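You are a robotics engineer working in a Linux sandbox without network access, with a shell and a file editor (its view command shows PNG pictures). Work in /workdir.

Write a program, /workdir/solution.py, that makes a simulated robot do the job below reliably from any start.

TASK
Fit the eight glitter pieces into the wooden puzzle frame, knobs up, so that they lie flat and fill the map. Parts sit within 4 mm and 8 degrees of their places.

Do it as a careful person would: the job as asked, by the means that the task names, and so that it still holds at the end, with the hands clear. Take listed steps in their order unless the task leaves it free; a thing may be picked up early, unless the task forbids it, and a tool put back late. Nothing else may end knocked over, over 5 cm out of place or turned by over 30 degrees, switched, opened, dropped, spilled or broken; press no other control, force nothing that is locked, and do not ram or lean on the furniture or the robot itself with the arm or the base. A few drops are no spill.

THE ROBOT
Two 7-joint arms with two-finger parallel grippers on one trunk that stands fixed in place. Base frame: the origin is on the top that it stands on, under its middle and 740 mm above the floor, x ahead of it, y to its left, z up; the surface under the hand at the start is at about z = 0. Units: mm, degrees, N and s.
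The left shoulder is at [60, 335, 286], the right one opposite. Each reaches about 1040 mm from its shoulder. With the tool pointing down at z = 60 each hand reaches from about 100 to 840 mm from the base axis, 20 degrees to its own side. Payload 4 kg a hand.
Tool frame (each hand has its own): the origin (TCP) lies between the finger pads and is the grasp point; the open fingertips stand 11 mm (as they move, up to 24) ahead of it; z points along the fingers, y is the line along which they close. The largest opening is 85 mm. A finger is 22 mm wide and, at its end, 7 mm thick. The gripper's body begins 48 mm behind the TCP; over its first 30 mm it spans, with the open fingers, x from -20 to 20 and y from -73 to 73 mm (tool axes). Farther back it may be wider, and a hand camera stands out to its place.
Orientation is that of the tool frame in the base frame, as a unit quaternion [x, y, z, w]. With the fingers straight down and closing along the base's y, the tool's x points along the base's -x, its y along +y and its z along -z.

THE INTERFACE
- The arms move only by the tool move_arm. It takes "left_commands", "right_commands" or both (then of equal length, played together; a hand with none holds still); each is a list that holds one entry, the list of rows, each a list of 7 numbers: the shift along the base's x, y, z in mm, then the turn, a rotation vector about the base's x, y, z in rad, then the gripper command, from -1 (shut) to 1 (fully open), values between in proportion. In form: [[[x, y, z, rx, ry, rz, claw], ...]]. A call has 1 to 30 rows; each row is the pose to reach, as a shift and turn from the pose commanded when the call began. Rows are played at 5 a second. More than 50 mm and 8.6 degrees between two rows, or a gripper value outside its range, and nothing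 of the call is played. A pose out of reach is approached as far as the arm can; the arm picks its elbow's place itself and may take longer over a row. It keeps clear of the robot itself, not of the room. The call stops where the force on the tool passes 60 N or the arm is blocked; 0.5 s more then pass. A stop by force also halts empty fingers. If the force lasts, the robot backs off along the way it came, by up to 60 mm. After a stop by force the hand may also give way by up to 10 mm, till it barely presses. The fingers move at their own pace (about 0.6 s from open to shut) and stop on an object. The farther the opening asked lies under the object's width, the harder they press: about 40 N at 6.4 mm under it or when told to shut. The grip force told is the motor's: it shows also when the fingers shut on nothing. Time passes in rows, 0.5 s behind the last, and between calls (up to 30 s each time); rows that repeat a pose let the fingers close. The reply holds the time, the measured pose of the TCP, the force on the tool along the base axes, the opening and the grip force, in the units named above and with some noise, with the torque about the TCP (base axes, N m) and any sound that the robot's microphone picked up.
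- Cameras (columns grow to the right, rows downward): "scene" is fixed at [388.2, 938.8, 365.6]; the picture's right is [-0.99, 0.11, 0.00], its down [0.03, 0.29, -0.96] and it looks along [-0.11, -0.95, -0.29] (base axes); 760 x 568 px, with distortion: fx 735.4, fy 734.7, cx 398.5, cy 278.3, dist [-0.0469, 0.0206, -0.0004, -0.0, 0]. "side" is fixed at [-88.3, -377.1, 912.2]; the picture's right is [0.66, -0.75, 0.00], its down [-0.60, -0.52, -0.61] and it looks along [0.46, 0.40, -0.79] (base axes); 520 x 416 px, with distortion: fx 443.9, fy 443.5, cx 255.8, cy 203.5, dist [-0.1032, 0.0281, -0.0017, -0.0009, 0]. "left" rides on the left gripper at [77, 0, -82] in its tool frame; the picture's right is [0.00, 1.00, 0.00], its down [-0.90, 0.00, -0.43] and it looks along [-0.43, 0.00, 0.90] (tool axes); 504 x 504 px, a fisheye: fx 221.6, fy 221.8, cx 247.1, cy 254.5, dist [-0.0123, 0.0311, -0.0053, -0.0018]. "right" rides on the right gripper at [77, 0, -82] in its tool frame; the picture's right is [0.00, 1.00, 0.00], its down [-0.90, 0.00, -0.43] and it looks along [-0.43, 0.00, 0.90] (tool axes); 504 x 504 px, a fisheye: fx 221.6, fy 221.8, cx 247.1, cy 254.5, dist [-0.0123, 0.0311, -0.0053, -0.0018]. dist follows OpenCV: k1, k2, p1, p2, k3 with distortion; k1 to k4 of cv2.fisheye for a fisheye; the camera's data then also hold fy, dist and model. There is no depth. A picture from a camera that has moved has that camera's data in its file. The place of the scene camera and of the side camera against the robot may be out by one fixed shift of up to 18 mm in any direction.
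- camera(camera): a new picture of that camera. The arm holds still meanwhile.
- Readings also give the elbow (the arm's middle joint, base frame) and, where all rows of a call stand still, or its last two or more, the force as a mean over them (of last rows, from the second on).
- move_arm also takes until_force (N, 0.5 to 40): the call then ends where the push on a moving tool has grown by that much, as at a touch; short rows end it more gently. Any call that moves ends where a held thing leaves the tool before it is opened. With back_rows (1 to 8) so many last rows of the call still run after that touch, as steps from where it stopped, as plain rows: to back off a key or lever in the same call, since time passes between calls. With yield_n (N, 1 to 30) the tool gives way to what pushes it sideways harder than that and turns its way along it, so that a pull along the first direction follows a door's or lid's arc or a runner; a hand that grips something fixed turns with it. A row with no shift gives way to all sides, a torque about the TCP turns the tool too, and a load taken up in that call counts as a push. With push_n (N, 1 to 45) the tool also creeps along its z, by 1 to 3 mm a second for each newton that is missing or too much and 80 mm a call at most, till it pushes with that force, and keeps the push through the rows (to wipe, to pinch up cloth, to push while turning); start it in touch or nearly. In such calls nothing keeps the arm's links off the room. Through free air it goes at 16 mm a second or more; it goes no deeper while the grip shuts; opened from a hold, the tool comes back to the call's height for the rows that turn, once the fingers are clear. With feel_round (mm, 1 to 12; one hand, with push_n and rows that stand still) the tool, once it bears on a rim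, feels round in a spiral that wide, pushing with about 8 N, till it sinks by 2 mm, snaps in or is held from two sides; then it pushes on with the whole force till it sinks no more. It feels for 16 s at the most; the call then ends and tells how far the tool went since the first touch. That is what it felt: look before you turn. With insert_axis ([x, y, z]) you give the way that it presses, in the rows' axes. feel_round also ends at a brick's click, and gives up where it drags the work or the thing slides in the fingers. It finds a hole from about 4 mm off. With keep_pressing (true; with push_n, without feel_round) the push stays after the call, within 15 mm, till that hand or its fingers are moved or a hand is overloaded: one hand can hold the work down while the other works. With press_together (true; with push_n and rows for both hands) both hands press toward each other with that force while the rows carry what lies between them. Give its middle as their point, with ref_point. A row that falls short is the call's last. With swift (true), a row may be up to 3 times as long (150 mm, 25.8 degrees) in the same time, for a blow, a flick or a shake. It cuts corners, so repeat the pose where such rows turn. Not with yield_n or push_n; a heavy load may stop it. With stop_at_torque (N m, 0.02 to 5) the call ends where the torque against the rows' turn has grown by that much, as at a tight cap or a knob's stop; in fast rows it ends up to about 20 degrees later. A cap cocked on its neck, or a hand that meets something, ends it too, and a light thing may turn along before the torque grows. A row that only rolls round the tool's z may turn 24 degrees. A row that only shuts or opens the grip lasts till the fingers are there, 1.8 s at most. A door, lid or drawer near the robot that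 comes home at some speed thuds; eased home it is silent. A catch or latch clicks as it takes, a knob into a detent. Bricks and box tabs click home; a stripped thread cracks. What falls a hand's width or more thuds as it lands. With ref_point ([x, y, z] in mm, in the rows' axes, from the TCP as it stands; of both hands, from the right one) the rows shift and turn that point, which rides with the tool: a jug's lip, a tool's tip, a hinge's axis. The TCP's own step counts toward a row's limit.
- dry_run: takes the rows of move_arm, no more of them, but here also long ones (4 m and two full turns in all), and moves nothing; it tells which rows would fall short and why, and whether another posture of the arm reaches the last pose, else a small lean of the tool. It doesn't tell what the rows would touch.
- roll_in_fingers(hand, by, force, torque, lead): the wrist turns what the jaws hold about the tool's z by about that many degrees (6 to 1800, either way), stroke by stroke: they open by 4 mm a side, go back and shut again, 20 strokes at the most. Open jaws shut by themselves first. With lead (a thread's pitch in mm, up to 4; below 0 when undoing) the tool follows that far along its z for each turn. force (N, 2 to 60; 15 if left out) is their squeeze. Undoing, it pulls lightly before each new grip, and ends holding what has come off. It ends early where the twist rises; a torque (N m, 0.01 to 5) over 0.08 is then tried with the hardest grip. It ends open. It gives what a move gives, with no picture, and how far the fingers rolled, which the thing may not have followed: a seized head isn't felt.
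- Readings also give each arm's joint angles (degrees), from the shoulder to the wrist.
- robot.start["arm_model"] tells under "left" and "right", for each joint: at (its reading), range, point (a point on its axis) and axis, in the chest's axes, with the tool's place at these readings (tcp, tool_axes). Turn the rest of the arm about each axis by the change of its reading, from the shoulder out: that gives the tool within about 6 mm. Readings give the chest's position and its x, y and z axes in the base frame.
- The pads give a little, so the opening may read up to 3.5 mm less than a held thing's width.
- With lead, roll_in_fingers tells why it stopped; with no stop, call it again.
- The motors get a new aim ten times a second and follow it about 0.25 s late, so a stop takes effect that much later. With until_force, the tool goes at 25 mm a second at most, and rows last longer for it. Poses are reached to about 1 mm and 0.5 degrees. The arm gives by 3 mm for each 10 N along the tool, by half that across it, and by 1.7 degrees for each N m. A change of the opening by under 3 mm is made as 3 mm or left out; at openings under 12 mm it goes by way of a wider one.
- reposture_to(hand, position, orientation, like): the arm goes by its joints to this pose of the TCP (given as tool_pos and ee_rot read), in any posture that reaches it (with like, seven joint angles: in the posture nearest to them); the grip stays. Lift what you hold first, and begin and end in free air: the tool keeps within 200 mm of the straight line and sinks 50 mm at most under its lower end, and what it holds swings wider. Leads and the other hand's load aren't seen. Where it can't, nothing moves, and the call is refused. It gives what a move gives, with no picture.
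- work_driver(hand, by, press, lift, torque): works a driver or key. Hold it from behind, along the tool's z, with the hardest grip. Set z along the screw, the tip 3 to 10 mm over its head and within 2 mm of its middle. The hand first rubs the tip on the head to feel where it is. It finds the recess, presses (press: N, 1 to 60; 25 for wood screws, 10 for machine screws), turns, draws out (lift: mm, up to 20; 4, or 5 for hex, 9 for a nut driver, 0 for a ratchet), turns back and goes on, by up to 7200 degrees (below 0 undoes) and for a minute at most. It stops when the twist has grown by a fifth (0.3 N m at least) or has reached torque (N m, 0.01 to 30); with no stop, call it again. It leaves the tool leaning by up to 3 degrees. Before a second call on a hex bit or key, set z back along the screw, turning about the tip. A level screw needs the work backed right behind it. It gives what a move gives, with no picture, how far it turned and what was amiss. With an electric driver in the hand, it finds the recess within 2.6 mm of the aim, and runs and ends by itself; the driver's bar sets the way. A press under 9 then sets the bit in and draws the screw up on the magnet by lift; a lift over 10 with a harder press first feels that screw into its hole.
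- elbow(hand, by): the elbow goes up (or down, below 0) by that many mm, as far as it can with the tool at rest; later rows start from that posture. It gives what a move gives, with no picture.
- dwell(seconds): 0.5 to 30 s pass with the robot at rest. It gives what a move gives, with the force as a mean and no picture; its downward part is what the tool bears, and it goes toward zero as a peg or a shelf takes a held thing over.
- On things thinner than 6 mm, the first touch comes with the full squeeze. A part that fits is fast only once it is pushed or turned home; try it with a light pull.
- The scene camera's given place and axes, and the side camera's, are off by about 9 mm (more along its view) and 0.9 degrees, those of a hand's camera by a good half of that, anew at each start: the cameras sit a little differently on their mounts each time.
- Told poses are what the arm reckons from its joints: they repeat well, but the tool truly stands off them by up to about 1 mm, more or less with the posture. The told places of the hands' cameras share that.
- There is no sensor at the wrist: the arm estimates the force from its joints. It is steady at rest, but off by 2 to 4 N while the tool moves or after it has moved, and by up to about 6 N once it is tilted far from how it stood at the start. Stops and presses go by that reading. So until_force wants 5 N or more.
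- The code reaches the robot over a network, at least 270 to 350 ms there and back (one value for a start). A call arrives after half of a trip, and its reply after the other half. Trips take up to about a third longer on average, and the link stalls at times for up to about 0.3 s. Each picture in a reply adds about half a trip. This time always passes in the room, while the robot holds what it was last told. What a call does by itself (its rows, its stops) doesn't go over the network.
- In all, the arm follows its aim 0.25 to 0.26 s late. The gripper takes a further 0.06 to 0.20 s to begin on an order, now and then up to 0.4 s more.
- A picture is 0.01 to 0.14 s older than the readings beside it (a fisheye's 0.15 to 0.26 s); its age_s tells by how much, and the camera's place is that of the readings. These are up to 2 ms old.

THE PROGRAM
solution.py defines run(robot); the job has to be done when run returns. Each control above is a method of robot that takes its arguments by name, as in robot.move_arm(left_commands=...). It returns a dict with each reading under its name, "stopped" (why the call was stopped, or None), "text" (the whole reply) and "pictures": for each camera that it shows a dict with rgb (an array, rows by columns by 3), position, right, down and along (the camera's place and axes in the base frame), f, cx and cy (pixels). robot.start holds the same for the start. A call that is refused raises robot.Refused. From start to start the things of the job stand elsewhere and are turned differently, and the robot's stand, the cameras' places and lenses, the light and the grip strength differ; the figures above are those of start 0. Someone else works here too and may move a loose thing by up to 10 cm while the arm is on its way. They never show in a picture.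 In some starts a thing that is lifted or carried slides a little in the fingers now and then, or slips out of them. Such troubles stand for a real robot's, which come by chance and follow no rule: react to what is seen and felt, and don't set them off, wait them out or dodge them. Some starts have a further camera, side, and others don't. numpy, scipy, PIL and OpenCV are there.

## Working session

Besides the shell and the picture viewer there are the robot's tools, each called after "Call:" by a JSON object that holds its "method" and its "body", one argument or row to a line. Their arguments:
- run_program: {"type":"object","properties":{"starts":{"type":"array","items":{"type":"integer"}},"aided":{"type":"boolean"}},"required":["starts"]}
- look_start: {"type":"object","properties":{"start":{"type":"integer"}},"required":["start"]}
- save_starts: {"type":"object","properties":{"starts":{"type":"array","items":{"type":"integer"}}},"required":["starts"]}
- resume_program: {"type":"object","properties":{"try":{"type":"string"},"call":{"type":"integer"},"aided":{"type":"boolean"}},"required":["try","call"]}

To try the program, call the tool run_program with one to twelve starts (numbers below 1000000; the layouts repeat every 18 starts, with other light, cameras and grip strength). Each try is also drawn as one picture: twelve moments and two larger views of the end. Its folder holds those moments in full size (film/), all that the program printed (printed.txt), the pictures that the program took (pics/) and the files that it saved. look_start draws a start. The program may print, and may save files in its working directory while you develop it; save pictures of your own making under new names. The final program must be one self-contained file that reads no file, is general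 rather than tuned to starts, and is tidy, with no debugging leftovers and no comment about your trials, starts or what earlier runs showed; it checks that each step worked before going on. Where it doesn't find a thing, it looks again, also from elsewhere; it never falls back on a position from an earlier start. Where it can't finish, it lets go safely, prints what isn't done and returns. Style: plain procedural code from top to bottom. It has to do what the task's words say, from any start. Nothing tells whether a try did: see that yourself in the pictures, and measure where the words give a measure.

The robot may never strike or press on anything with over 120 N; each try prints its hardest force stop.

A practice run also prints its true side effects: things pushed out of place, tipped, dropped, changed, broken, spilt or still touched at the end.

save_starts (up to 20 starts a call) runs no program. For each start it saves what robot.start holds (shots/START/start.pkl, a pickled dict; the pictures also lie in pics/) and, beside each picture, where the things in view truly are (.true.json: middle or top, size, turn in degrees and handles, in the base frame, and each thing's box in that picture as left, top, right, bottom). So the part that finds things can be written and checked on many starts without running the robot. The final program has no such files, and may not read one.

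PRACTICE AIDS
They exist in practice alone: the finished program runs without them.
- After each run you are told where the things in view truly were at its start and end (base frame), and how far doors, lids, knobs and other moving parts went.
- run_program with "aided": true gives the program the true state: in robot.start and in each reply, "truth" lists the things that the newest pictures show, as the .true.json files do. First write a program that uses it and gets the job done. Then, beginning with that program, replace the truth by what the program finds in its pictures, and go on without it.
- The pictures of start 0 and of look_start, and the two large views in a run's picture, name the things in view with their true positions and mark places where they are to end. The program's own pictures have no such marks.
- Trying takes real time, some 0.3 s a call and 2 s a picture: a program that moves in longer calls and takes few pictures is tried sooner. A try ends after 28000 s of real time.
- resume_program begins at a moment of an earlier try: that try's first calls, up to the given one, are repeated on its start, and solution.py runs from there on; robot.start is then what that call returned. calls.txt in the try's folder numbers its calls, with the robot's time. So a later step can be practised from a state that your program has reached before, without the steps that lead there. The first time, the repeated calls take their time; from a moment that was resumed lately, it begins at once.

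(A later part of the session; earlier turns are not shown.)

```bash
cd /workdir/w; cat src/5_task.py | head -420
```

```text
# ---------------------------------------------------------------- keeping track of frame and pieces

LOOKOUTS = [(150, 150, 0), (330, 60, 70), (520, 150, 135), (500, 430, 135), (250, 480, 70)]


def place_of(name):
    """Where a piece belongs, in the frame's axes."""
    return shift(*HOME[name], SEATED_TOP)


def misfit(name, pose):
    """How far the outline of a piece at a pose in the frame is from its place at most: sideways, and upward."""
    corners = at_height(OUTLINE[name], 0.0)
    off = apply(pose, corners) - apply(place_of(name), corners)
    return length(off[:, :2]).max(), off[:, 2].max()


def all_poses(but=None):
    poses = {**S.loose, **{name: S.frame @ pose for name, pose in S.seated.items()}}
    return {name: pose for name, pose in poses.items() if name != but}


def over_frame(point, margin=0.0):
    return bool(np.all(np.abs(apply(np.linalg.inv(S.frame), [*point[:2], FRAME_TOP])[:2]) < FRAME_HALF + margin))


def company(name, pose):
    """What a piece at this pose lies against."""
    sideways, upward = misfit(name, between(S.frame, pose))
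    return ["frame", *S.seated] if sideways < 5 and upward < 5 else []


def note(name, pose):
    """Book a piece as loose at a pose; with no pose, as not known."""
    if name in all_poses():
        S.last_seen[name] = all_poses()[name][:2, 3]
    S.loose.pop(name, None)
    S.seated.pop(name, None)
    if pose is not None:
        S.loose[name] = pose
        S.right_limit = min(S.right_limit, pose[1, 3] - 90)
        S.front_limit = max(S.front_limit, pose[0, 3] + 90)


def resting_planes(eye, spot, leaning):
    """The planes in which a piece may lie whose knob shows at a spot: on the board or the frame, or else leaning."""
    near_frame = over_frame(spot, 50)
    heights = [LYING_TOP] + near_frame * [FRAME_TOP + 5]
    leans = [(0, 0)]
    if leaning:
        heights = [LYING_TOP + 7] + near_frame * [FRAME_TOP + 12]
        leans = [*(13 * RING[::4]), *(25 * RING[::2])]
    return [shift(*sight_at(spot[None], eye, z + KNOB_SPOT)[0], z + KNOB_SPOT) @ turn(*lean) @ shift(z=-KNOB_SPOT)
            for z in heights for lean in leans]


def find_pieces(views, centre=(330, 0), half=(390, 720), count=20, leaning=False):
    """Search the views for the pieces whose places are not known, and book those that show clearly."""
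    missing = [name for name in PIECES if name not in all_poses()]
    finds = []
    for view in views:
        eye = eye_of(view)[:3, 3]
        level = LYING_TOP + KNOB_SPOT
        known = [sight_at(apply(pose, [[0, 0, KNOB_SPOT]]), eye, level)[0] for pose in all_poses().values()]
        spots = [spot for spot in knobs_in(view, (*centre, level), half, count + len(known))
                 if length(spot - eye) < 600 and all(length(spot[:2] - knob) > 12 for knob in known)]
        for spot in spots[:count]:
            for plane in resting_planes(eye, spot, leaning):
                name, pose, match = search_piece(view, plane, missing)
                if match > 1.25 - 0.04 * S.turns[name]:
                    finds.append((match - length(spot - eye) / 3000, name, pose))
    for match, name, pose in sorted(finds, key=lambda find: -find[0]):
        if name not in all_poses() and all(length((pose - other)[:3, 3]) > 15 for other in all_poses().values()):
            trace("found", name, round(match, 2), pose[:3, 3], round(tilt(pose)), leaning)
            note(name, pose)


def find_near(view, name, xy):
    """Search a view for a piece round a place; it may have fallen on to something."""
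    for leaning, count in ((False, 10), (True, 3)):
        if name not in all_poses():
            find_pieces([view], xy, (170, 170), count, leaning)


def level_spots(view):
    """Places well inside the work board: it is pink, where the table is yellow."""
    centre, half, cell = np.array([410.0, 0.0]), np.array([220.0, 420.0]), 5.0
    flat, in_view = from_above(view, shift(*centre, LYING_TOP - THICK), half, cell)
    board = (in_view & (flat[..., 2] > 0.89 * flat[..., 1])).astype(np.uint8)
    board = cv2.morphologyEx(board, cv2.MORPH_CLOSE, np.ones((5, 5), np.uint8))
    inner = cv2.distanceTransform(np.pad(board, 1), cv2.DIST_L2, 3)[1:-1, 1:-1] * cell > 35
    return list(centre - half + 4 * cell * np.argwhere(inner[::4, ::4])[:, ::-1])


def overview(hand, y=230.0, z=300.0):
    travel(hand, shift(400, SIDE[hand] * y, z) @ turn(z=SIDE[hand] * (15 + max(0, y - 230) / 4)) @ DOWN)
    return look(hand)


def find_frame(hand):
    for y in (100.0, 230.0, -50.0):
        pose, share = search_frame(overview(hand, y, 260.0))
        if share > 0.6:
            S.frame = pose
            return
    raise Setback("the frame is not to be seen")


def search_for(name):
    """Look for a piece where it was last, then from more and more places."""
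    if name in S.last_seen:
        xy = S.last_seen[name]
        for wrist in (None, -100 if joints_of(S.hand)[6] > 0 else 100):
            if name not in all_poses():
                find_near(look_from_above(S.hand, xy, 170, wrist), name, xy)
    for hand in sorted(SIDE, key=lambda hand: hand != S.hand):
        for x, y, wrist in LOOKOUTS:
            if name not in all_poses():
                xy = (x, y * SIDE[hand])
                view = look_from_above(hand, xy, 200, wrist if S.turns[name] % 2 else wrist - 140)
                find_pieces([view])
                if S.turns[name] > 1:
                    find_near(view, name, xy)
    if name not in all_poses():
        raise Setback("the %s piece is not to be seen" % name)


def calibrate(hand):
    """Find how a hand's camera really sits, from views of the frame with the hand turned and leaned."""
    S.mount[hand] = np.eye(4)
    wide = overview(hand)
    views = [look_from_above(hand, S.frame[:2, 3], z, wrist, lean) for z, wrist, lean in (
        (140, 135, (0, 0)), (150, 70, (0, 18)), (110, 0, (0, 0)), (150, -60, (0, -15)), (140, -130, (0, 0)))]
    pose, share = best_match(search_frame(view) for view in views[::2])
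    if share < 0.6:
        S.frame = None
        raise Setback("the frame is not where it was")
    S.frame, _ = fit(views, None, pose, [10, 10, 10, 3, 3, 3], (16, 14, 12, 9, 6, 4, 3, 2, 2, 2), calibrate=True)
    if any(fit([view], None, S.frame, [0.2, 0.2, 0.2, 0.03, 0.03, 0.03], (2, 2))[1] < 0.75 for view in views):
        raise Setback("the %s camera could not be calibrated" % hand)
    S.wide_views[hand] = wide
    S.spots += level_spots(wide)
    if len(S.wide_views) == len(SIDE):
        find_pieces(S.wide_views.values())


def refit_frame(views, hiding):
    """Follow the frame in new views; search for it if it has been moved."""
    pose, share = fit(views, None, S.frame, [3, 3, 3, 0.7, 0.7, 1], (7, 5, 4, 3, 2, 2), hiding)
    if share < 0.6:
        pose, _ = best_match(search_frame(view) for view in views)
        pose, share = fit(views, None, pose, [3, 3, 3, 1, 1, 2], (5, 4, 3, 2, 2),
                          {**hiding, **{name: pose @ seat for name, seat in S.seated.items()}})
    if share < 0.6:
        S.inspected = False
        raise Setback("the frame is not where it was")
    S.frame = pose


def inspect():
    """Measure the frame and the pieces in it from two places, and book those that lie flat in their places."""
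    hand = S.hand
    views = [look_from_above(hand, apply(S.frame, [x, 0, 0])[:2], 105) for x in (-55, 55)]
    try:
        refit_frame(views, all_poses())
    except Setback:
        find_frame(hand)
        raise
    for name, pose in all_poses().items():
        if not company(name, pose):
            continue
        pose, share = fit_piece(views, name, pose)
        sideways, upward = misfit(name, between(S.frame, pose))
        trace("   seen", name, "share %.2f side %.1f up %.1f" % (share, sideways, upward))
        there = share > 0.55 and any(shows_knob(view, pose) for view in views)
        note(name, pose if there else None)
        if there and sideways < 3.5 and upward < 3.0:
            level = place_of(name) @ twist(untwist(between(S.frame @ place_of(name), pose)) * [1, 1, 0, 0, 0, 1])
            pose, _ = fit(views, name, S.frame @ level, [1, 1, 0.15, 0.1, 0.1, 1.5], (3, 2, 2), among=company(name, pose))
            note(name, None)
            S.seated[name] = between(S.frame, pose)
    S.inspected = True


# ---------------------------------------------------------------- picking up

def grip_at(angle, lean):
    """The tool's pose on a knob, in the piece's axes."""
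    return shift(z=2.0 + 11 * abs(np.sin(np.radians(lean)))) @ turn(z=angle) @ turn(y=lean) @ DOWN @ shift(z=-TIP)


def room_among_things(tool, name):
    """The least free room between the hand and the frame or the other pieces."""
    balls = np.vstack([HAND_BALLS[:6], FINGER_BALLS])
    points = apply(tool, balls[:, :3])
    local = apply(np.linalg.inv(S.frame), points)
    room = [length(np.maximum(np.column_stack([np.abs(local[:, :2]) - FRAME_HALF, local[:, 2]]), 0))]
    for pose in all_poses(but=name).values():
        local = apply(np.linalg.inv(pose), points)
        room.append(np.hypot(np.maximum(length(local[:, :2]) - KNOB_RADIUS, 0), np.maximum(local[:, 2] - KNOB_HIGH, 0)))
    return (np.array(room) - balls[:, 3]).min()


def reach_cost(hand, tool):
    """How awkward it is to work at a tool pose and to come down to it from above."""
    (low, q), (high, above) = posture(hand, tool), posture(hand, shift(z=65) @ tool)
    if q is None or above is None or abs(q[6] - above[6]) > 90:
        return np.inf
    return max(low, high)


def plan_grasp(name):
    """Choose hand and grip for a piece. direct tells whether that grip can also put it in its place."""
    pose, goal = all_poses()[name], S.frame @ place_of(name)
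    options = []
    for hand, angle, lean in itertools.product(SIDE, range(0, 360, 10), (0, 8, 16, 24, 32, -8, -16, -24, -32)):
        grip = grip_at(angle, lean)
        cost = reach_cost(hand, pose @ grip)
        if cost == np.inf:
            continue
        cost += max(0, 3 - room_among_things(pose @ grip, name)) + abs(lean) / (6 if lean > 0 else 3)
        cost += 0.7 * (hand != S.hand) + S.grips_tried.count((name, hand, angle // 60))
        seen = apply(np.linalg.inv(grip), at_height(RIM[name][0], 0.0))
        placing = reach_cost(hand, goal @ grip) + 8 * np.mean((seen[:, 0] < 0) & (np.abs(seen[:, 1]) < 24))
        direct = lean == 0 and placing < 8
        options.append((cost + (placing if direct else 9), hand, grip, direct, angle))
    if not options:
        raise Setback("the %s piece is out of reach" % name)
    _, hand, grip, direct, angle = min(options, key=lambda option: option[0])
    S.grips_tried.append((name, hand, angle // 60))
    return hand, grip, direct


def fit_piece(views, name, pose):
    """Refine a piece's pose, trying a fresh search round its knob if the edges don't match."""
    slack, reaches = [3, 3, 4, 5, 5, 4], (4, 3, 3, 2, 2)
    results = [fit(views, name, pose, slack, wide + reaches, among=company(name, pose)) for wide in ((), (6, 5))]
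    if max(share for _, share in results) < 0.75:
        guess = search_piece(views[-1], shift(*pose[:3, 3]), [name])[1]
        results.append(fit(views, name, guess, slack, reaches, among=company(name, guess)))
    return best_match(results)


def check_place(views, name):
    """Book the pose of the piece under the hand; look round for it if it isn't there."""
    expected = all_poses()[name]
    pose, share = fit_piece(views, name, expected)
    note(name, pose if share > 0.6 else None)
    off = untwist(between(expected, pose))
    if name not in S.loose or length(off[:3]) > 20 or length(off[3:]) > 14:
        find_near(views[-1], name, expected[:2, 3])
        raise Setback("the %s piece is not where it was" % name)
    return pose


def side_step(hand, above):
    """A pose near the one above a grip from which the camera sees the piece at another angle."""
    cost, q = posture(hand, above)
    for x, y in ((-100, 0), (-80, 50), (-80, -50), (-50, 0), (0, 60), (0, -60)):
        way = apply(above, [x, y, 0]) - above[:3, 3]
        tool = shift(*way[:2], 10) @ above
        other_cost, other = posture(hand, tool)
        if other_cost < cost + 3 and np.abs(other - q).max() < 45 and other[2] == q[2]:
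            return tool
    return above


def pick_up(name, hand, grip):
    travel(hand, side_step(hand, shift(z=65) @ all_poses()[name] @ grip))
    set_opening(hand, 85)
    views = [look(hand)]
    pose = check_place(views, name)
    must_move(hand, shift(z=65) @ pose @ grip, step=25)
    must_move(hand, pose @ shift(z=KNOB_HIGH + 10) @ grip, step=10)
    views.append(look(hand))
    pose = check_place(views, name)
    set_opening(hand, 30)
    must_move(hand, pose @ shift(z=KNOB_HIGH + 4) @ grip)
    must_move(hand, pose @ grip, step=3, until_force=8)
    set_opening(hand, 0)
    if not 8 < S.reading[hand + "_width"] < 16:
        raise Setback("the fingers did not shut on the knob of the %s piece" % name)
    tool = tool_of(hand)
    in_hand = between(tool, pose)
    in_hand[1, 3] = 0.0
    S.held = SimpleNamespace(name=name, pose=in_hand, origin=pose, setbacks=0)
    note(name, None)
    must_move(hand, shift(z=10) @ tool, step=3)
    must_move(hand, shift(z=max(30, CARRY_TOP - pose[2, 3])) @ tool, step=10)
    measure_held(look(hand))


def fingers_empty():
    return S.reading[S.hand + "_width"] < 8


def check_grip():
    if fingers_empty():
        raise Setback("the %s piece slipped out of the fingers" % S.held.name)


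def measure_held(view):
    """Follow how the piece sits in the fingers.

    One picture hardly tells a shift toward the camera from a shift downward. A piece that slides goes down and turns,
    so a large shift counts as downward and a small one as sideways.
    """
    check_grip()
    held, views = S.held, [from_tool(view)]
    starts = [held.pose @ shift(z=-drop) @ turn(z=angle) for drop in (0, 3, 6, 9, 12) for angle in (0, -4, 4, -8, 8)]
    guess, _ = best_match(fit(views, held.name, start, [0.06, 0.06, 4, 0.15, 0.15, 4], (5, 4, 3, 2, 2)) for start in starts)
    _, _, lift, _, _, angle = untwist(between(held.pose, guess))
    if -lift < (0.3 if abs(angle) > 1.5 else 1.3):
        guess = guess @ shift(z=-lift)
    pose, share = fit(views, held.name, guess, [1, 1, 0.1, 0.2, 0.2, 1.5], (3, 3, 2, 2))
    change = untwist(between(held.pose, pose))
    trace("   held %.2f drop %.1f" % (share, -lift), change, view.opening)
    if change[2] < -0.3:
        trace("SLID")
    if share < 0.5:
        raise Setback("the %s piece can't be made out in the fingers" % held.name)
    held.pose = held.pose @ twist(change if length(change) > 0.6 else 0.6 * change)


def tool_for(pose):
    """The tool's pose that puts the held piece at a pose."""
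    return pose @ np.linalg.inv(S.held.pose)


def clear_hand():
    """Open the fingers a little, draw them straight back off the knob, and rise."""
    hand = S.hand
    if S.claw[hand] < 1:
        set_opening(hand, 26)
        must_move(hand, tool_of(hand) @ shift(z=-22), step=5)
        set_opening(hand, 85)
    rise(hand)


def let_go():
    note(S.held.name, tool_of(S.hand) @ S.held.pose)
    S.held = None
    clear_hand()


def put_down(pose):
    move(S.hand, shift(z=-14) @ tool_for(pose), step=2, until_force=5)
    let_go()


def free_spot():
    """A pose on the board for the held piece, from which it can be taken to its place; else the one it came from."""
    name, hand = S.held.name, S.hand
    goal = S.frame @ place_of(name)
    placers = [h for h in SIDE if any(reach_cost(h, goal @ grip_at(a, 0)) < 5 for a in range(0, 360, 30))] or list(SIDE)
    things = [apply(S.frame, at_height(FRAME_CORNERS, 0.0))[:, :2]]
    things += [apply(pose, at_height(OUTLINE[other], 0.0))[:, :2] for other, pose in S.loose.items()]
    options = [(100.0, S.held.origin)]
    for xy in S.spots:
        next_reach = min(abs(length(xy - shoulder_of(h)[:2]) - 470) for h in placers)
        for angle in range(0, 360, 30) if next_reach < 190 else ():
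            pose = shift(*xy, LYING_TOP) @ turn(z=angle)
            outline = spin(RIM[name][0][::5], angle) + xy
            room = min(outside_by(thing, outline).min() for thing in things)
            if room > 8:
                cost = reach_cost(hand, tool_for(pose)) + max(0, 30 - room) / 5 + max(0, next_reach - 100) / 30
                options.append((cost + length(xy - tool_of(hand)[:2, 3]) / 400, pose))
    return min(options, key=lambda option: option[0])[1]


def set_aside():
    pose = free_spot()
    travel(S.hand, shift(z=max(30, CARRY_TOP - pose[2, 3])) @ tool_for(pose))
    check_grip()
    must_move(S.hand, shift(z=16) @ tool_for(pose), step=5, until_force=8)
    put_down(pose)


# ---------------------------------------------------------------- fitting in

def roomiest_pose(name):
    """The pose near a piece's place with the most room all round it, in the frame's axes, and that room."""
    others = [apply(pose, at_height(OUTLINE[other], 0.0))[:, :2] for other, pose in S.seated.items()
              if length(HOME[other] - HOME[name]) < 110]
    points = RIM[name][0]

    def gaps(v):
        outline = spin(points, v[2]) + HOME[name] + v[:2]
        return np.min([-outside_by(RECESS, outline)] + [outside_by(other, outline) for other in others], axis=0)

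    def cost(v):
        return np.log(np.exp(-5 * np.minimum(gaps(v), 1.6)).sum()) / 5 + 0.01 * (v @ v) + max(0, length(v[:2]) - 2)

    simplex = np.vstack([np.zeros(3), 0.5 * np.eye(3)])
    v = minimize(cost, np.zeros(3), method="Nelder-Mead", options={"initial_simplex": simplex, "xatol": 0.02, "fatol": 0.005}).x
    return shift(*v[:2]) @ place_of(name) @ turn(z=v[2]), gaps(v).min()


def shifted_neighbour(name):
    """The seated piece that has to be set right before this one can go in, or None."""
    near = {other: misfit(other, pose)[0] for other, pose in S.seated.items() if other in MEETS[name] and S.turns[other] < 4}
    worst = max(near, key=near.get, default=None)
    if worst and near[worst] > 1.0 and roomiest_pose(name)[1] < (0.45 if name in S.jammed else 0.1):
        return worst
    return None


def look_while_holding():
    view = look(S.hand)
    measure_held(view)
    refit_frame([view], {**all_poses(), S.held.name: view.tool @ S.held.pose})


def height_over_floor():
    return between(S.frame @ place_of(S.held.name), tool_of(S.hand) @ S.held.pose)[2, 3]


def hold_at(pose, height, **options):
    """Bring the held piece to a height over a pose in the frame."""
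    move(S.hand, tool_for(S.frame @ shift(z=height) @ pose), **options)
```

```bash
cd /workdir/w; sed -n 420,600p src/5_task.py; cat src/4_motion.py
```

```text
    move(S.hand, tool_for(S.frame @ shift(z=height) @ pose), **options)
    check_grip()


def feel_round():
    """Let the arm feel in a small spiral for the gap under the held piece."""
    rows = [[0.0] * 6 + [S.claw[S.hand]]] * 2
    keep(S.robot.move_arm(**{S.hand + "_commands": [rows]}, push_n=6, feel_round=2.5))
    S.aim[S.hand] = told_tool(S.hand)
    check_grip()


def feel_in(aim):
    """Lower the held piece until it touches; where it meets an edge, look again and try a little to the side."""
    for k in range(15):
        spread = 0.28 * np.sqrt(k)
        pose = aim @ shift(*spin(np.array([spread, 0.0]), 137.5 * k)) @ turn(z=0.5 * spread * np.sin(2 * k))
        if k % 3 == 0:
            hold_at(pose, HOVER + 1, step=4, **({} if k else {"until_force": 8}))
            look_while_holding()
        hold_at(pose, HOVER, step=3)
        hold_at(pose, -3, step=1.0, until_force=5)
        trace("touch", S.held.name, k, "height", round(height_over_floor(), 2),
              untwist(between(S.frame @ aim, tool_of(S.hand) @ S.held.pose)), S.reading[S.hand + "_contact_force"])
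        if height_over_floor() > 3 and k in (8, 14):
            feel_round()
            trace("felt", untwist(between(S.frame @ aim, tool_of(S.hand) @ S.held.pose)), S.reading["stopped"])
        if height_over_floor() < 3:
            return True
    return False


def put_in():
    name, hand = S.held.name, S.hand
    aim, room = roomiest_pose(name)
    trace("room", round(room, 2), untwist(between(place_of(name), aim)))
    travel(hand, shift(z=CARRY_TOP - FRAME_TOP) @ tool_for(S.frame @ aim))
    look_while_holding()
    S.inspected = False
    hold_at(aim, 30, step=10)
    if not feel_in(aim):
        S.jammed.add(name)
        raise Setback("the %s piece does not go in" % name)
    open_sides = RIM[name][1][~np.isin(MEETS[name], ["frame", *S.seated])].sum(axis=0)
    hold_at(shift(*-0.3 * open_sides / max(1, length(open_sides))) @ place_of(name), height_over_floor() + 0.5, step=0.7)
    let_go()


# ---------------------------------------------------------------- the job

def recover():
    """After a setback: put down what is held, or note where it fell, and get the hand clear."""
    keep(S.robot.dwell(seconds=0.5))
    if S.held and fingers_empty():
        name, pose = S.held.name, tool_of(S.hand) @ S.held.pose
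        S.last_seen[name] = pose[:2, 3]
        if misfit(name, between(S.frame, pose))[0] < 5:
            note(name, S.frame @ place_of(name))
        S.held, S.inspected = None, S.inspected and not over_frame(pose[:2, 3], 80)
    if not S.held:
        clear_hand()
        return
    S.held.setbacks += 1
    if S.held.setbacks < 4:
        rise(S.hand, 105)
        set_aside()
    else:
        pose = tool_of(S.hand) @ S.held.pose
        put_down(shift(z=LYING_TOP - pose[2, 3]) @ pose)
        S.inspected = False


def work_on(name):
    if name not in S.loose:
        search_for(name)
    hand, grip, direct = plan_grasp(name)
    trace("handle", name, hand, "direct", direct, round(heading(grip)), "lean", round(tilt(grip)), all_poses()[name][:3, 3], round(tilt(all_poses()[name])))
    pick_up(name, hand, grip)
    if direct:
        put_in()
    else:
        set_aside()


def next_step():
    """Do the next thing that is needed; False if nothing is left to try."""
    todo = [name for name in PIECES if name not in S.seated and S.turns[name] < 8]
    if S.held or S.claw[S.hand] < 1:
        recover()
    elif S.frame is None:
        find_frame(S.hand)
    elif len(S.wide_views) < len(SIDE):
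        calibrate(next(hand for hand in SIDE if hand not in S.wide_views))
        trace("mount", S.hand, untwist(S.mount[S.hand]), untwist(S.frame), S.offset)
    elif not S.inspected:
        inspect()
        trace("seated", {n[:1] + n[-4:]: untwist(between(place_of(n), p))[[0, 1, 5]].round(1).tolist() for n, p in S.seated.items()})
    elif todo:
        name = min(todo, key=lambda name: not (name in S.loose and over_frame(S.loose[name][:2, 3])))
        neighbour = shifted_neighbour(name)
        if neighbour:
            trace("RESEAT", neighbour, "for", name)
            name = neighbour
            note(name, all_poses()[name])
        S.turns[name] += 1
        work_on(name)
    else:
        return False
    return True


def withdraw():
    if S.held or S.claw[S.hand] < 1:
        recover()
    for hand in SIDE:
        park(hand)


def persist(step, patience):
    """Repeat a step for as long as it has something to do, through so many setbacks."""
    for _ in range(patience):
        try:
            while step():
                pass
            return
        except Setback as setback:
            print("Setback:", setback)
            trace("SETBACK", setback)


def run(robot):
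    S.robot, S.reading, S.hand = robot, robot.start, "left"
    S.claw = {hand: 1.0 for hand in SIDE}
    S.aim = {hand: told_tool(hand) for hand in SIDE}
    S.offset = {hand: np.zeros(3) for hand in SIDE}
    S.mount = {hand: np.eye(4) for hand in SIDE}
    S.right_limit, S.front_limit = -455.0, 680.0
    S.loose, S.seated, S.last_seen, S.held, S.inspected = {}, {}, {}, None, True
    S.wide_views, S.spots, S.grips_tried, S.jammed, S.turns = {}, [], [], set(), dict.fromkeys(PIECES, 0)

    views = [make_view(hand, robot.start["pictures"][hand], 85.0) for hand in SIDE]
    pose, share = best_match(search_frame(view) for view in views)
    S.frame = pose if share > 0.6 else None

    persist(next_step, 40)
    persist(withdraw, 6)
    left_over = [name for name in PIECES if name not in S.seated]
    print("Not done: " + ", ".join(left_over) if left_over else "All eight pieces lie in the frame.")
# ---------------------------------------------------------------- the arms

UPPER_ARM, FOREARM, WRIST_TO_TCP = 420.8, 314.5, 310.0
TIP = 24.3
HAND_BALLS = np.array([(77, 0, -82, 26), (60, 25, -175, 28), (60, -25, -175, 28), (-48, 0, -110, 26),
                       (0, 30, -45, 28), (0, -30, -45, 28), (0, 0, -80, 46), (0, 0, -140, 46), (0, 0, -200, 48),
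                       (0, 0, -255, 48), (0, 0, -310, 55)], float)
FINGER_BALLS = np.array([(x, y, z, 6) for x in (-6, 6) for y in (-19, 19) for z in (17, 5, -7)], float)
ROBOT_RODS = [((60, 330, 0), (60, 332, 300), 50), ((60, -330, 0), (60, -332, 300), 50), ((0, 0, 0), (0, 0, 30), 55),
              ((-110, 0, 97), (62, 0, 97), 32), ((0, 0, 100), (-210, 0, 700), 22)]
UPPER_ARMS = [((60, y, 286), (0, y, 700), 68) for y in (-330, 330)]
PARKED = np.array([0.0, -8.0, 0.0, 68.0, 0.0, 105.0, 0.0])
CARRY_TOP = 72.0
HOVER = THICK + 2.0


class Setback(Exception):
    """A step that did not work out; the job goes on with a fresh look."""


def told_tool(hand):
    pose = shift(*S.reading[hand + "_tool_pos"])
    pose[:3, :3] = Rotation.from_quat(S.reading[hand + "_ee_rot"]).as_matrix()
    return pose


def tool_of(hand):
    """The tool's pose as its camera's place implies it, which is a little off the told one."""
    return shift(*S.offset[hand]) @ told_tool(hand)


def joints_of(hand):
    return np.array(S.reading[hand + "_joint angles"], float)


def shoulder_of(hand):
    return np.array([60.0, 330.0 * SIDE[hand], 286.0])


def forward(hand, q):
    """The tool's pose and the elbow's place at these joint angles, to about a centimetre."""
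    side = SIDE[hand]
    elbow = shift(*shoulder_of(hand)) @ turn(z=-side * q[0]) @ turn(y=q[1]) @ turn(z=side * q[2]) @ shift(z=UPPER_ARM)
    wrist = elbow @ turn(y=q[3]) @ turn(z=side * q[4]) @ shift(z=FOREARM)
    return wrist @ turn(y=q[5]) @ turn(z=side * q[6] + 180) @ shift(z=WRIST_TO_TCP), elbow[:3, 3]


def inverse(hand, tool, swivel):
    """Joint angles for a tool pose, with the elbow up and swung inward by swivel; None if out of reach."""
    side = SIDE[hand]
    wrist = apply(tool, [0, 0, -WRIST_TO_TCP]) - shoulder_of(hand)
    cosine = (wrist @ wrist - UPPER_ARM ** 2 - FOREARM ** 2) / (2 * UPPER_ARM * FOREARM)
    if abs(cosine) > 1:
        return None
    bend = np.degrees(np.arccos(cosine))
    x, y, z = apply(turn(z=side * swivel) @ shift(z=UPPER_ARM) @ turn(y=bend), [0, 0, FOREARM])
    if abs(y) >= length(wrist[:2]):
        return None
    out = np.sqrt(wrist[:2] @ wrist[:2] - y ** 2)
    lift = np.degrees(np.arctan2(out, wrist[2]) - np.arctan2(x, z))
    swing = np.degrees(np.arctan2(wrist[1], wrist[0]) - np.arctan2(y, out))
    rest = between(turn(z=swing) @ turn(y=lift) @ turn(z=side * swivel) @ turn(y=bend), tool @ turn(z=180))
    roll, pitch, last = np.degrees([np.arctan2(rest[1, 2], rest[0, 2]), np.arccos(np.clip(rest[2, 2], -1, 1)),
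                                    np.arctan2(rest[2, 1], -rest[2, 0])])
    return np.array([-side * swing, lift, swivel, bend, side * roll, pitch, side * last])


def room_round(points, radii, rods=ROBOT_RODS):
    """The least free room between these balls and the robot's own stands or the edges of the known space."""
    room = [points[:, 1] - S.right_limit, S.front_limit - points[:, 0]]
    for a, b, radius in rods:
        way = np.subtract(b, a)
        part = np.clip((points - a) @ way / (way @ way), 0, 1)
        room.append(length(points - a - part[:, None] * way) - radius)
    return (np.array(room) - radii).min()


def hand_room(tool):
    return room_round(apply(tool, HAND_BALLS[:, :3]), HAND_BALLS[:, 3], ROBOT_RODS + UPPER_ARMS)


def posture(hand, tool):
    """How awkward a tool pose is for an arm (infinite if it won't do), and the joint angles to take."""
    best = (np.inf, None)
    room = hand_room(tool)
    for swivel in (0, 20, 40) if room > 4 else ():
        q = inverse(hand, tool, swivel)
        if q is None or not (22 < q[3] < 141 and 13 < q[5] < 110 and abs(q[4]) < 100 and abs(q[6]) < 166):
            continue
        if swivel and room_round(forward(hand, q)[1][None], 70) < 0:
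            continue
        cost = swivel / 25 + sum(max(0, x) for x in ((30 - room) / 8, (q[3] - 135) / 6, (45 - q[3]) / 10,
                                                     (22 - q[5]) / 5, (abs(q[6]) - 145) / 10))
        if cost < best[0]:
            best = (cost, q)
    return best


def keep(reading):
    S.reading = reading
    return reading["stopped"]


def follow_aim(hand, aim, stopped):
    """Rows count from the pose last commanded, and the tool scatters round that; keep an estimate of it."""
    off = untwist(between(aim, told_tool(hand)))
    S.aim[hand] = aim @ twist(off if stopped or length(off) > 3 else 0.2 * off)


def move(hand, goal, step=40.0, **options):
    """Move the tool straight to a pose. Gives the reason if it stopped short."""
    start, aim = S.aim[hand], shift(*-S.offset[hand]) @ goal
    way = aim[:3, 3] - start[:3, 3]
    angle = Rotation.from_matrix(aim[:3, :3] @ start[:3, :3].T).as_rotvec()
    count = int(min(30, max(length(way) / step, np.degrees(length(angle)) / 5) + 1))
    rows = [[*(way * k / count).tolist(), *(angle * k / count).tolist(), S.claw[hand]] for k in range(1, count + 1)]
    stopped = keep(S.robot.move_arm(**{hand + "_commands": [rows]}, **options))
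    follow_aim(hand, aim, stopped)
    return stopped or ("it fell short" if length((tool_of(hand) - goal)[:3, 3]) > 6 else None)


def must_move(hand, goal, **options):
    stopped = move(hand, goal, **options)
    if stopped:
        raise Setback("the %s arm stopped: %s" % (hand, stopped))


def set_opening(hand, width):
    claw = float(np.clip(width / 42.5 - 1, -1, 1))
    if claw != S.claw[hand]:
        S.claw[hand] = claw
        keep(S.robot.move_arm(**{hand + "_commands": [[[0.0] * 6 + [claw]] * 2]}))


def way_is_free(hand, postures):
    """Whether hand, elbow and load stay clear while the joints go straight from one posture to the next."""
    for a, b in zip(postures, postures[1:]):
        path = [forward(hand, a + (b - a) * s) for s in np.linspace(0, 1, 25)]
        rooms = []
        for tool, elbow in path:
            room = min(hand_room(tool), room_round(elbow[None], 60))
            if S.held:
                room = min(room, room_round(apply(tool @ S.held.pose, at_height(OUTLINE[S.held.name], 0.0)), 5))
            rooms.append(room)
        heights = [tool[2, 3] for tool, _ in path]
        if min(rooms) < min(rooms[0], rooms[-1], 20) - 3 or min(heights) < min(heights[0], heights[-1], 125) - 8:
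            return False
    return True


def swing_to(hand, tool, q):
    aim = shift(*-S.offset[hand]) @ tool
    stopped = keep(S.robot.reposture_to(hand=hand, position=aim[:3, 3].tolist(), like=q.tolist(),
                                        orientation=Rotation.from_matrix(aim[:3, :3]).as_quat().tolist()))
    follow_aim(hand, aim, stopped)
    if stopped:
        raise Setback("the %s arm stopped: %s" % (hand, stopped))


def rise(hand, z=100.0):
    tool = tool_of(hand)
    if tool[2, 3] < z - 8:
        must_move(hand, shift(z=z - tool[2, 3]) @ tool, step=10)


def travel(hand, tool, q=None):
    """Take a hand through free air to a pose, the other one out of its way."""
    other = "left" if hand == "right" else "right"
    if q is not PARKED:
        park(other)
        S.hand = hand
    q = posture(hand, tool)[1] if q is None else q
    if q is None:
        raise Setback("a pose is out of the %s arm's reach" % hand)
    if not S.held:
        rise(hand)
    hub = inverse(hand, shift(400, 130 * SIDE[hand], 125) @ DOWN, 0)
    leave, arrive = np.r_[hub[:6], joints_of(hand)[6]], np.r_[hub[:6], q[6]]
    routes = ([], [arrive], [leave], [leave, arrive])
    for route in routes:
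        if route is routes[-1] or way_is_free(hand, [joints_of(hand), *route, q]):
            try:
                for via in route:
                    swing_to(hand, forward(hand, via)[0], via)
                swing_to(hand, tool, q)
                return
            except S.robot.Refused:
                trace("REFUSED", len(route), tool[:3, 3])
                continue
    raise Setback("the %s arm finds no way to a pose" % hand)


def park(hand):
    if length(tool_of(hand)[:3, 3] - forward(hand, PARKED)[0][:3, 3]) > 30:
        travel(hand, forward(hand, PARKED)[0], PARKED)


def look(hand):
    keep(S.robot.dwell(seconds=0.5))
    view = make_view(hand, S.robot.camera(camera=hand)["pictures"][hand], S.reading[hand + "_width"])
    S.offset[hand] += 0.4 * (view.tool - tool_of(hand))[:3, 3]
    return view


def look_from_above(hand, xy, z, wrist=None, lean=(0, 0)):
    """A picture of a place from about the height z, with the last joint near the angle wrist."""
    wrist = joints_of(hand)[6] if wrist is None else wrist
    options = []
    for angle, x, y in itertools.product(range(0, 360, 15), (0, 60, 120), (-70, 0, 70)):
        tool = shift(xy[0] + x, xy[1] + y, z) @ turn(z=angle) @ shift(x=45) @ turn(*lean) @ DOWN
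        cost, q = posture(hand, tool)
        if q is not None:
            options.append((cost + np.hypot(x, y) / 30 + abs(q[6] - wrist) / 20, tool, q))
    if not options:
        raise Setback("the %s hand can't get above a place" % hand)
    travel(hand, *min(options, key=lambda option: option[0])[1:])
    return look(hand)
```

```bash
cd /workdir/w; cat src/2_geom.py src/3_vision.py
```

```text
HOME = {name: np.array(knob) for name, (knob, _) in PIECES.items()}
OUTLINE = {name: np.array(outline) for name, (_, outline) in PIECES.items()}
FRAME_HALF = np.array([141.4, 101.5])
FRAME_TOP = 29.0
DEPTH = 6.4
THICK = 8.5
KNOB_HIGH = 16.5
KNOB_RADIUS = 6.55
KNOB_SPOT = 13.0
LYING_TOP = 16.5
SEATED_TOP = 1.9
SEAM_BLUR = 0.4

SIDE = {"left": 1, "right": -1}
DOWN = np.diag([-1.0, 1.0, -1.0, 1.0])

S = SimpleNamespace()


# ---------------------------------------------------------------- geometry

def shift(x=0.0, y=0.0, z=0.0):
    pose = np.eye(4)
    pose[:3, 3] = x, y, z
    return pose


def turn(x=0.0, y=0.0, z=0.0):
    pose = np.eye(4)
    pose[:3, :3] = cv2.Rodrigues(np.radians([x, y, z]))[0]
    return pose


def twist(v):
    return shift(*v[:3]) @ turn(*v[3:6])


def untwist(pose):
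    return np.r_[pose[:3, 3], Rotation.from_matrix(pose[:3, :3]).as_rotvec(degrees=True)]


def between(a, b):
    """Pose b in the axes of pose a."""
    return np.linalg.inv(a) @ b


def apply(pose, points):
    return np.asarray(points) @ pose[:3, :3].T + pose[:3, 3]


def at_height(xy, z):
    return np.concatenate([xy, np.full(xy.shape[:-1] + (1,), z)], axis=-1)


def heading(pose):
    return np.degrees(np.arctan2(pose[1, 0], pose[0, 0]))


def tilt(pose):
    return np.degrees(np.arccos(min(1.0, abs(pose[2, 2]))))


def spin(xy, angle):
    return xy @ turn(z=angle)[:2, :2].T


def length(v):
    return np.linalg.norm(v, axis=-1)


def along_outline(corners, step, trim):
    """Points along the sides of an outline, and their outward normals."""
    points, normals = [], []
    for a, b in zip(corners, np.roll(corners, -1, axis=0)):
        size = length(b - a)
        way = (b - a) / size
        count = max(1, round((size - 2 * trim) / step))
        for s in trim + (np.arange(count) + 0.5) * (size - 2 * trim) / count:
            points.append(a + s * way)
            normals.append((way[1], -way[0]))
    return np.array(points), np.array(normals)


def outside_by(corners, points):
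    """Distance of each point from an outline, below zero inside it."""
    contour = corners.astype(np.float32)
    return -np.array([cv2.pointPolygonTest(contour, (float(x), float(y)), True) for x, y in points])


CAMERA_SEAT = shift(76.9, 0.0, -81.6) @ turn(-20.0, -20.0, 88.35)
RING = np.array([(np.cos(a), np.sin(a)) for a in np.linspace(0, 2 * np.pi, 24, endpoint=False)])
FRAME_CORNERS = FRAME_HALF * [(-1, -1), (1, -1), (1, 1), (-1, 1)]
BORDER = along_outline(FRAME_CORNERS, 4.0, 8.0)
SHORE = along_outline(RECESS, 2.0, 0.8)
RIM = {name: along_outline(corners, 1.5, 0.8) for name, corners in OUTLINE.items()}


def neighbours_of(name):
    """For each point of a piece's rim, the piece that it meets in the finished map, or else the frame."""
    beyond = RIM[name][0] + 2 * RIM[name][1] + HOME[name]
    depths = {other: outside_by(OUTLINE[other] + HOME[other], beyond) for other in PIECES if other != name}
    depths["frame"] = -outside_by(RECESS, beyond)
    return np.array(list(depths))[np.argmin(list(depths.values()), axis=0)]


MEETS = {name: neighbours_of(name) for name in PIECES}


# ---------------------------------------------------------------- pictures

def make_view(hand, picture, opening):
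    u, _, v = np.linalg.svd(np.column_stack([picture["right"], picture["down"], picture["along"]]))
    told = shift(*picture["position"])
    told[:3, :3] = u @ v
    rgb = cv2.GaussianBlur(picture["rgb"].astype(np.float32), (0, 0), 0.7)
    return SimpleNamespace(hand=hand, lens=picture, rgb=rgb, tool=told @ np.linalg.inv(CAMERA_SEAT), opening=opening)


def from_tool(view):
    """The same view in the tool's own axes, for things that ride with the hand."""
    return SimpleNamespace(**{**vars(view), "tool": np.eye(4)})


def eye_of(view):
    return view.tool @ CAMERA_SEAT @ S.mount[view.hand]


def project(view, points):
    """Pixels of points that are given in the camera's axes."""
    lens = view.lens
    radius = np.hypot(points[..., 0], points[..., 1]) + 1e-9
    angle = np.arctan2(radius, points[..., 2])
    scale = angle * np.polyval([*lens["dist"][::-1], 1.0], angle ** 2) / radius
    return points[..., :2] * scale[..., None] * [lens["f"], lens["fy"]] + [lens["cx"], lens["cy"]]


def pixels(view, pose, points):
    return project(view, apply(between(eye_of(view), pose), points))


def sample(image, uv, how=cv2.INTER_LINEAR, beyond=0):
    uv = uv.astype(np.float32)
    return cv2.remap(image, uv[..., 0], uv[..., 1], how, borderValue=beyond)


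def paint(mask, uv):
    cv2.fillConvexPoly(mask, cv2.convexHull(np.round(uv).astype(np.int32)), 1)


def hidden_mask(view, pieces=None):
    """The pixels that show nothing, the gripper, or one of the given pieces (name: pose)."""
    mask = np.ones(view.rgb.shape[:2], np.uint8)
    cv2.circle(mask, (mask.shape[1] // 2, mask.shape[0] // 2), min(mask.shape) // 2 - 6, 0, -1)
    half, tip = view.opening / 2, np.interp(view.opening, [0, 30, 60, 85], [24.5, 23.5, 19.0, 11.5])
    parts = [[(x, y, z) for x in (-38, 38) for y in (-40, 40) for z in (-62, -90)]]
    for side in (-1, 1):
        parts.append([(x, side * (half + y), tip - z) for x in (-11.5, 11.5) for y, z in ((0, 0), (8, 0), (0, 40), (12, 40))])
        parts.append([(x, side * y, z) for x in (-20, 20)
                      for y, z in ((half, tip - 38), (half + 30, tip - 38), (half + 40, -50), (62, -75), (5, -65))])
    for part in parts:
        paint(mask, pixels(view, view.tool, np.array(part)))
    for name, pose in (pieces or {}).items():
        top, foot = (pixels(view, pose, at_height(OUTLINE[name], z)) for z in (0.0, -THICK))
        cv2.fillPoly(mask, [np.round(top).astype(np.int32)], 1)
        for i in range(len(top)):
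            paint(mask, np.array([top[i - 1], top[i], foot[i - 1], foot[i]]))
        paint(mask, pixels(view, pose, np.vstack([at_height(RING * KNOB_RADIUS, z) for z in (0.0, KNOB_HIGH)])))
    return cv2.dilate(mask, cv2.getStructuringElement(cv2.MORPH_ELLIPSE, (7, 7)))


def contrast(change):
    """Strength of a change of colour; a change of hue counts more than one of brightness."""
    grey = change.mean(axis=-1, keepdims=True)
    return np.sqrt(grey[..., 0] ** 2 + 4 * ((change - grey) ** 2).sum(axis=-1))


# ---------------------------------------------------------------- fitting outlines to edges

def sight_at(points, eye, z):
    """Where the lines of sight to these points cross the level z."""
    return points[:, :2] + (eye[:2] - points[:, :2]) * ((z - points[:, 2]) / (eye[2] - points[:, 2]))[:, None]


def wall_width(xy, normals, eye, height):
    """Width in radians under which an upright wall shows; below zero if it faces away."""
    return ((eye[:2] - xy) * normals).sum(axis=1) * height / (length(eye[:2] - xy) ** 2 + eye[2] ** 2)


def edge_rows(xy, z, normals, brighter, weight, keep):
    """Rows of: point, normal, the sign of the change of brightness outward (0: any change), weight."""
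    return np.column_stack([at_height(xy, z), normals, np.full(len(xy), brighter), np.full(len(xy), weight)])[keep]


def frame_edges(eye):
    xy, normals = SHORE
    wall = wall_width(xy, -normals, eye, DEPTH)
    floor_shows = outside_by(RECESS, sight_at(at_height(xy, -DEPTH), eye, 0.0)) < -0.3
    return np.vstack([edge_rows(xy, 0.0, normals, -1, 1.0, wall < -0.001),
                      edge_rows(xy, -DEPTH, normals, -1, 1.0, (wall > 0.008) & floor_shows),
                      edge_rows(BORDER[0], 0.0, BORDER[1], 1, 1.0, wall_width(*BORDER, eye, DEPTH) < -0.001)])


def piece_edges(name, eye, among):
    """among names what the piece lies against; there its edge shows as the near side of a dark seam."""
    xy, normals = RIM[name]
    wall = wall_width(xy, normals, eye, THICK)
    foot_shows = outside_by(OUTLINE[name], sight_at(at_height(xy, -THICK), eye, 0.0)) > 0.5
    free, at_frame = ~np.isin(MEETS[name], list(among)), MEETS[name] == "frame"
    rows = np.vstack([edge_rows(xy, 0.0, normals, 0, 1.0, free & (wall < 0.002)),
                      edge_rows(xy, 0.0, normals, 0, 0.5, free & (wall > 0.012)),
                      edge_rows(xy, -THICK, normals, 0, 0.2, free & (wall > 0.016) & foot_shows),
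                      edge_rows(xy, 0.0, normals, -1, 0.5, ~free & at_frame),
                      edge_rows(xy - SEAM_BLUR * normals, 0.0, normals, -1, 0.4, ~free & ~at_frame)])
    for z in np.linspace(0, KNOB_HIGH, 6):
        rows = rows[length(sight_at(rows[:, :3], eye, z)) > KNOB_RADIUS + 2]
    cap = RING * KNOB_RADIUS
    return np.vstack([rows, edge_rows(cap, KNOB_HIGH, RING, 0, 0.7, wall_width(cap, RING, eye, 1.0) < 0)])


def measure_edges(view, mask, name, pose, reach, among=()):
    """Search the picture across each visible edge of a piece (the frame, if name is None) for where it really is.

    Gives the misses in pixels, their weights, and their slopes for a twist of the thing and of the camera.
    """
    seen = between(eye_of(view), pose)
    eye = np.linalg.inv(seen)[:3, 3]
    rows = frame_edges(eye) if name is None else piece_edges(name, eye, among)
    uv = project(view, apply(seen, rows[:, :3]))
    free = sample(mask, uv[None], cv2.INTER_NEAREST, 1)[0] == 0
    if free.sum() < 3:
        return None
    rows, uv = rows[free], uv[free]
    points = apply(seen, rows[:, :3])
    tangent = project(view, points + 0.1 * np.column_stack([-rows[:, 4], rows[:, 3]]) @ seen[:3, :2].T) - uv
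    tangent /= length(tangent)[:, None]
    normal = np.column_stack([-tangent[:, 1], tangent[:, 0]])

    steps = np.arange(-reach, reach + 0.01, 0.25)
    grid = uv[:, None] + steps[:, None] * normal[:, None]
    profile = sum(sample(view.rgb, grid + k * tangent[:, None], cv2.INTER_CUBIC) for k in (-0.7, 0, 0.7)) / 3
    change = np.gradient(profile, 0.25, axis=1)
    strength = np.where(rows[:, 5:6] == 0, contrast(change), change.mean(axis=2) * rows[:, 5:6])
    best = (strength * (1 - 0.4 * (steps / reach) ** 2)).argmax(axis=1)
    index = np.arange(len(rows))
    for _ in range(3):
        best = np.clip(best, 1, len(steps) - 2)
        before, peak, after = (strength[index, best + k] for k in (-1, 0, 1))
        place = steps[best] + 0.25 * np.clip(0.5 * (before - after) / (before - 2 * peak + after - 1e-6), -1, 1)
        best = best + (after > peak) - (before > peak)
    found = (peak >= before) & (peak >= after) & (peak > 3)

    slope = np.column_stack([((project(view, points + 0.01 * e) - uv) * normal).sum(axis=1) / 0.01 for e in np.eye(3)])
    own = slope @ seen[:3, :3]
    return SimpleNamespace(miss=np.where(found, place, 99.0), weight=rows[:, 6], clarity=np.clip(peak / 10, 0, 1),
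                           thing=np.column_stack([own, np.radians(np.cross(rows[:, :3], own))]),
                           camera=-np.column_stack([slope, np.radians(np.cross(points, slope))]), rows=rows)


def fit(views, name, pose, slack, reaches=(6, 4, 3, 3, 2, 2, 2), others=None, among=(), calibrate=False):
    """Refine the pose of a piece (the frame, if name is None) on the edges in the views.

    slack is how far off the given pose may be, along and about its own axes. others are pieces that may hide it.
    With calibrate, the camera's seat on the hand is refined too. Gives the pose and the share of edges that match.
    """
    masks = [hidden_mask(view, others) for view in views]
    first, hand = pose, views[0].hand
    firmness = np.r_[slack, [0.1], [5, 5, 5, 0.7, 0.7, 0.7] if calibrate else [1e-6] * 6] ** -2.0
    swell, share = 0.0, 0.0
    for reach in reaches:
        found = [m for m in (measure_edges(v, mask, name, pose, reach, among) for v, mask in zip(views, masks)) if m]
        if sum(len(m.miss) for m in found) < 25:
            return first, 0.0
        miss = np.concatenate([m.miss for m in found]) - swell
        weight = np.concatenate([m.weight for m in found])
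        clarity = np.concatenate([m.clarity for m in found])
        slopes = np.vstack([np.column_stack([m.thing, np.ones(len(m.miss)), m.camera]) for m in found])
        off = np.r_[untwist(between(first, pose)), swell, untwist(S.mount[hand]) * calibrate]
        step = np.zeros(13)
        for _ in range(4):
            trust = 3 * weight * clarity / (1 + ((miss - slopes @ step) / (0.4 * reach)) ** 2) ** 2
            step = np.linalg.solve(slopes.T @ (slopes * trust[:, None]) + np.diag(firmness),
                                   slopes.T @ (trust * miss) - firmness * off)
        pose, swell = pose @ twist(step), swell + step[6]
        if calibrate:
            S.mount[hand] = S.mount[hand] @ twist(step[7:])
        share = np.average((np.abs(miss - slopes @ step) < 0.8) * np.minimum(1.5 * clarity, 1), weights=weight)
    return pose, share


# ---------------------------------------------------------------- finding things

def from_above(view, plane, half, cell):
    """The picture laid flat on the xy plane of a pose (rows along y), and which of its cells are in view."""
    x, y = np.meshgrid(*(np.arange(-h, h + 0.01, cell) for h in half))
    uv = pixels(view, plane, at_height(np.stack([x, y], axis=-1), 0.0))
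    return sample(view.rgb, uv), sample(hidden_mask(view), uv, cv2.INTER_NEAREST, 1) == 0


def best_match(results):
    return max(results, key=lambda result: result[1])


def search_frame(view):
    """Find the frame anywhere in a view by its brown rim. Gives its pose and the share of edges that match."""
    cell, centre, half = 4.0, np.array([320.0, 0.0]), np.array([480.0, 620.0])
    flat, in_view = from_above(view, shift(*centre, FRAME_TOP), half, cell)
    red, green, _ = np.log(flat + 8).transpose(2, 0, 1)
    redder = red - green - np.percentile((red - green)[in_view], 35)
    darker = np.percentile(green[in_view], 65) - green
    brown = np.clip(np.minimum(redder / 0.15, darker / 0.4), 0, 1)
    brown = np.where(in_view, brown - 0.5, 0).astype(np.float32)
    guesses = []
    for angle in heading(S.frame) + np.arange(-60, 61, 4) if S.seated else range(0, 360, 4):
        pattern = np.zeros((97, 97), np.float32)
        for corners, value in ((FRAME_CORNERS + 14 * np.sign(FRAME_CORNERS), -1), (FRAME_CORNERS, 1), (RECESS, -1)):
            cv2.fillPoly(pattern, [np.round(16 * (spin(corners, angle) / cell + 48)).astype(np.int32)], value, shift=4)
        pattern[pattern > 0] *= (pattern < 0).sum() / (pattern > 0).sum()
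        _, score, _, corner = cv2.minMaxLoc(cv2.matchTemplate(brown, pattern, cv2.TM_CCORR))
        guesses.append((score, angle, *(centre - half + (np.array(corner) + 48) * cell)))
    best = max(guesses)
    flipped = max((g for g in guesses if abs((g[1] - best[1]) % 360 - 180) < 30), default=best)
    poses = [shift(x, y, FRAME_TOP) @ turn(z=angle) for _, angle, x, y in (best, flipped)]
    return best_match(fit([view], None, pose, [10, 10, 5, 2, 2, 4], (9, 7, 5, 4, 3, 2, 2),
                          {name: pose @ seat for name, seat in S.seated.items()}) for pose in poses)


def knobs_in(view, centre, half, count, least=0.025):
    """The small spots that are yellower than all round them, the clearest first, as points level with centre."""
    cell = 2.0
    flat, in_view = from_above(view, shift(*centre), half, cell)
    green, blue = flat[..., 1], flat[..., 2]
    yellow = np.where(in_view, (green - blue) / (green + blue + 40), 0).astype(np.float32)
    yellow = cv2.GaussianBlur(yellow, (0, 0), 1.3)
    around = np.sort([np.roll(yellow, np.round(way * 7.5).astype(int), axis=(0, 1)) for way in RING[::2]], axis=0)
    lead = (yellow - around[-3]) * in_view
    peaks = (lead == cv2.dilate(lead, np.ones((15, 15), np.uint8))) & (lead > least)
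    cells = sorted(zip(*np.nonzero(peaks)), key=lambda peak: -lead[peak])[:count]
    return [np.add(centre, [cell * column - half[0], cell * row - half[1], 0]) for row, column in cells]


def shows_knob(view, pose):
    knob = apply(pose, [0, 0, KNOB_SPOT])
    return any(length(spot - knob) < 8 for spot in knobs_in(view, knob, (24, 24), 1, 0.07))


def search_piece(view, plane, names):
    """Which piece lies in the xy plane of a pose, its knob near the origin. Gives name, pose and how well it matches."""
    half, bins = 92, 12
    flat, in_view = from_above(view, plane, (half, half), 1.0)
    flat = cv2.GaussianBlur(flat, (0, 0), 1.0)
    dy, dx = np.gradient(flat, axis=(0, 1))
    maps = []
    for angle in np.arange(bins) * np.pi / bins:
        across, along = (contrast(np.cos(a) * dx + np.sin(a) * dy) for a in (angle, angle + np.pi / 2))
        edge = np.where(in_view, np.maximum(across - along, 0) / (across + 4), 0.15).astype(np.float32)
        maps.append(cv2.GaussianBlur(cv2.dilate(edge, np.ones((3, 3), np.uint8)), (0, 0), 0.8))
    maps = np.array(maps).ravel()
    size, angles = 2 * half + 1, np.arange(0, 360, 3)
    offsets = np.array(list(itertools.product(range(-12, 13, 2), repeat=2)))
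    guesses = []
    for name in names:
        xy, normals = (part[::2] @ [1, 1j] * np.exp(1j * np.radians(angles))[:, None] for part in RIM[name])
        kind = np.round(np.angle(normals) / np.pi * bins).astype(int) % bins
        cells = (kind * size + np.round(xy.imag).astype(int) + half) * size + np.round(xy.real).astype(int) + half
        score = maps[cells[:, None] + (offsets @ [1, size])[:, None]].mean(axis=2)
        a, o = np.unravel_index(score.argmax(), score.shape)
        guesses.append((score[a, o], name, plane @ shift(*offsets[o]) @ turn(z=angles[a])))
    results = []
    for score, name, pose in sorted(guesses, key=lambda guess: -guess[0])[:3]:
        pose, share = fit([view], name, pose, [5, 5, 6, 6, 6, 4], (4, 4, 3, 3, 2, 2, 2))
        results.append((name, pose, share + score))
    return max(results, key=lambda result: result[2])
```

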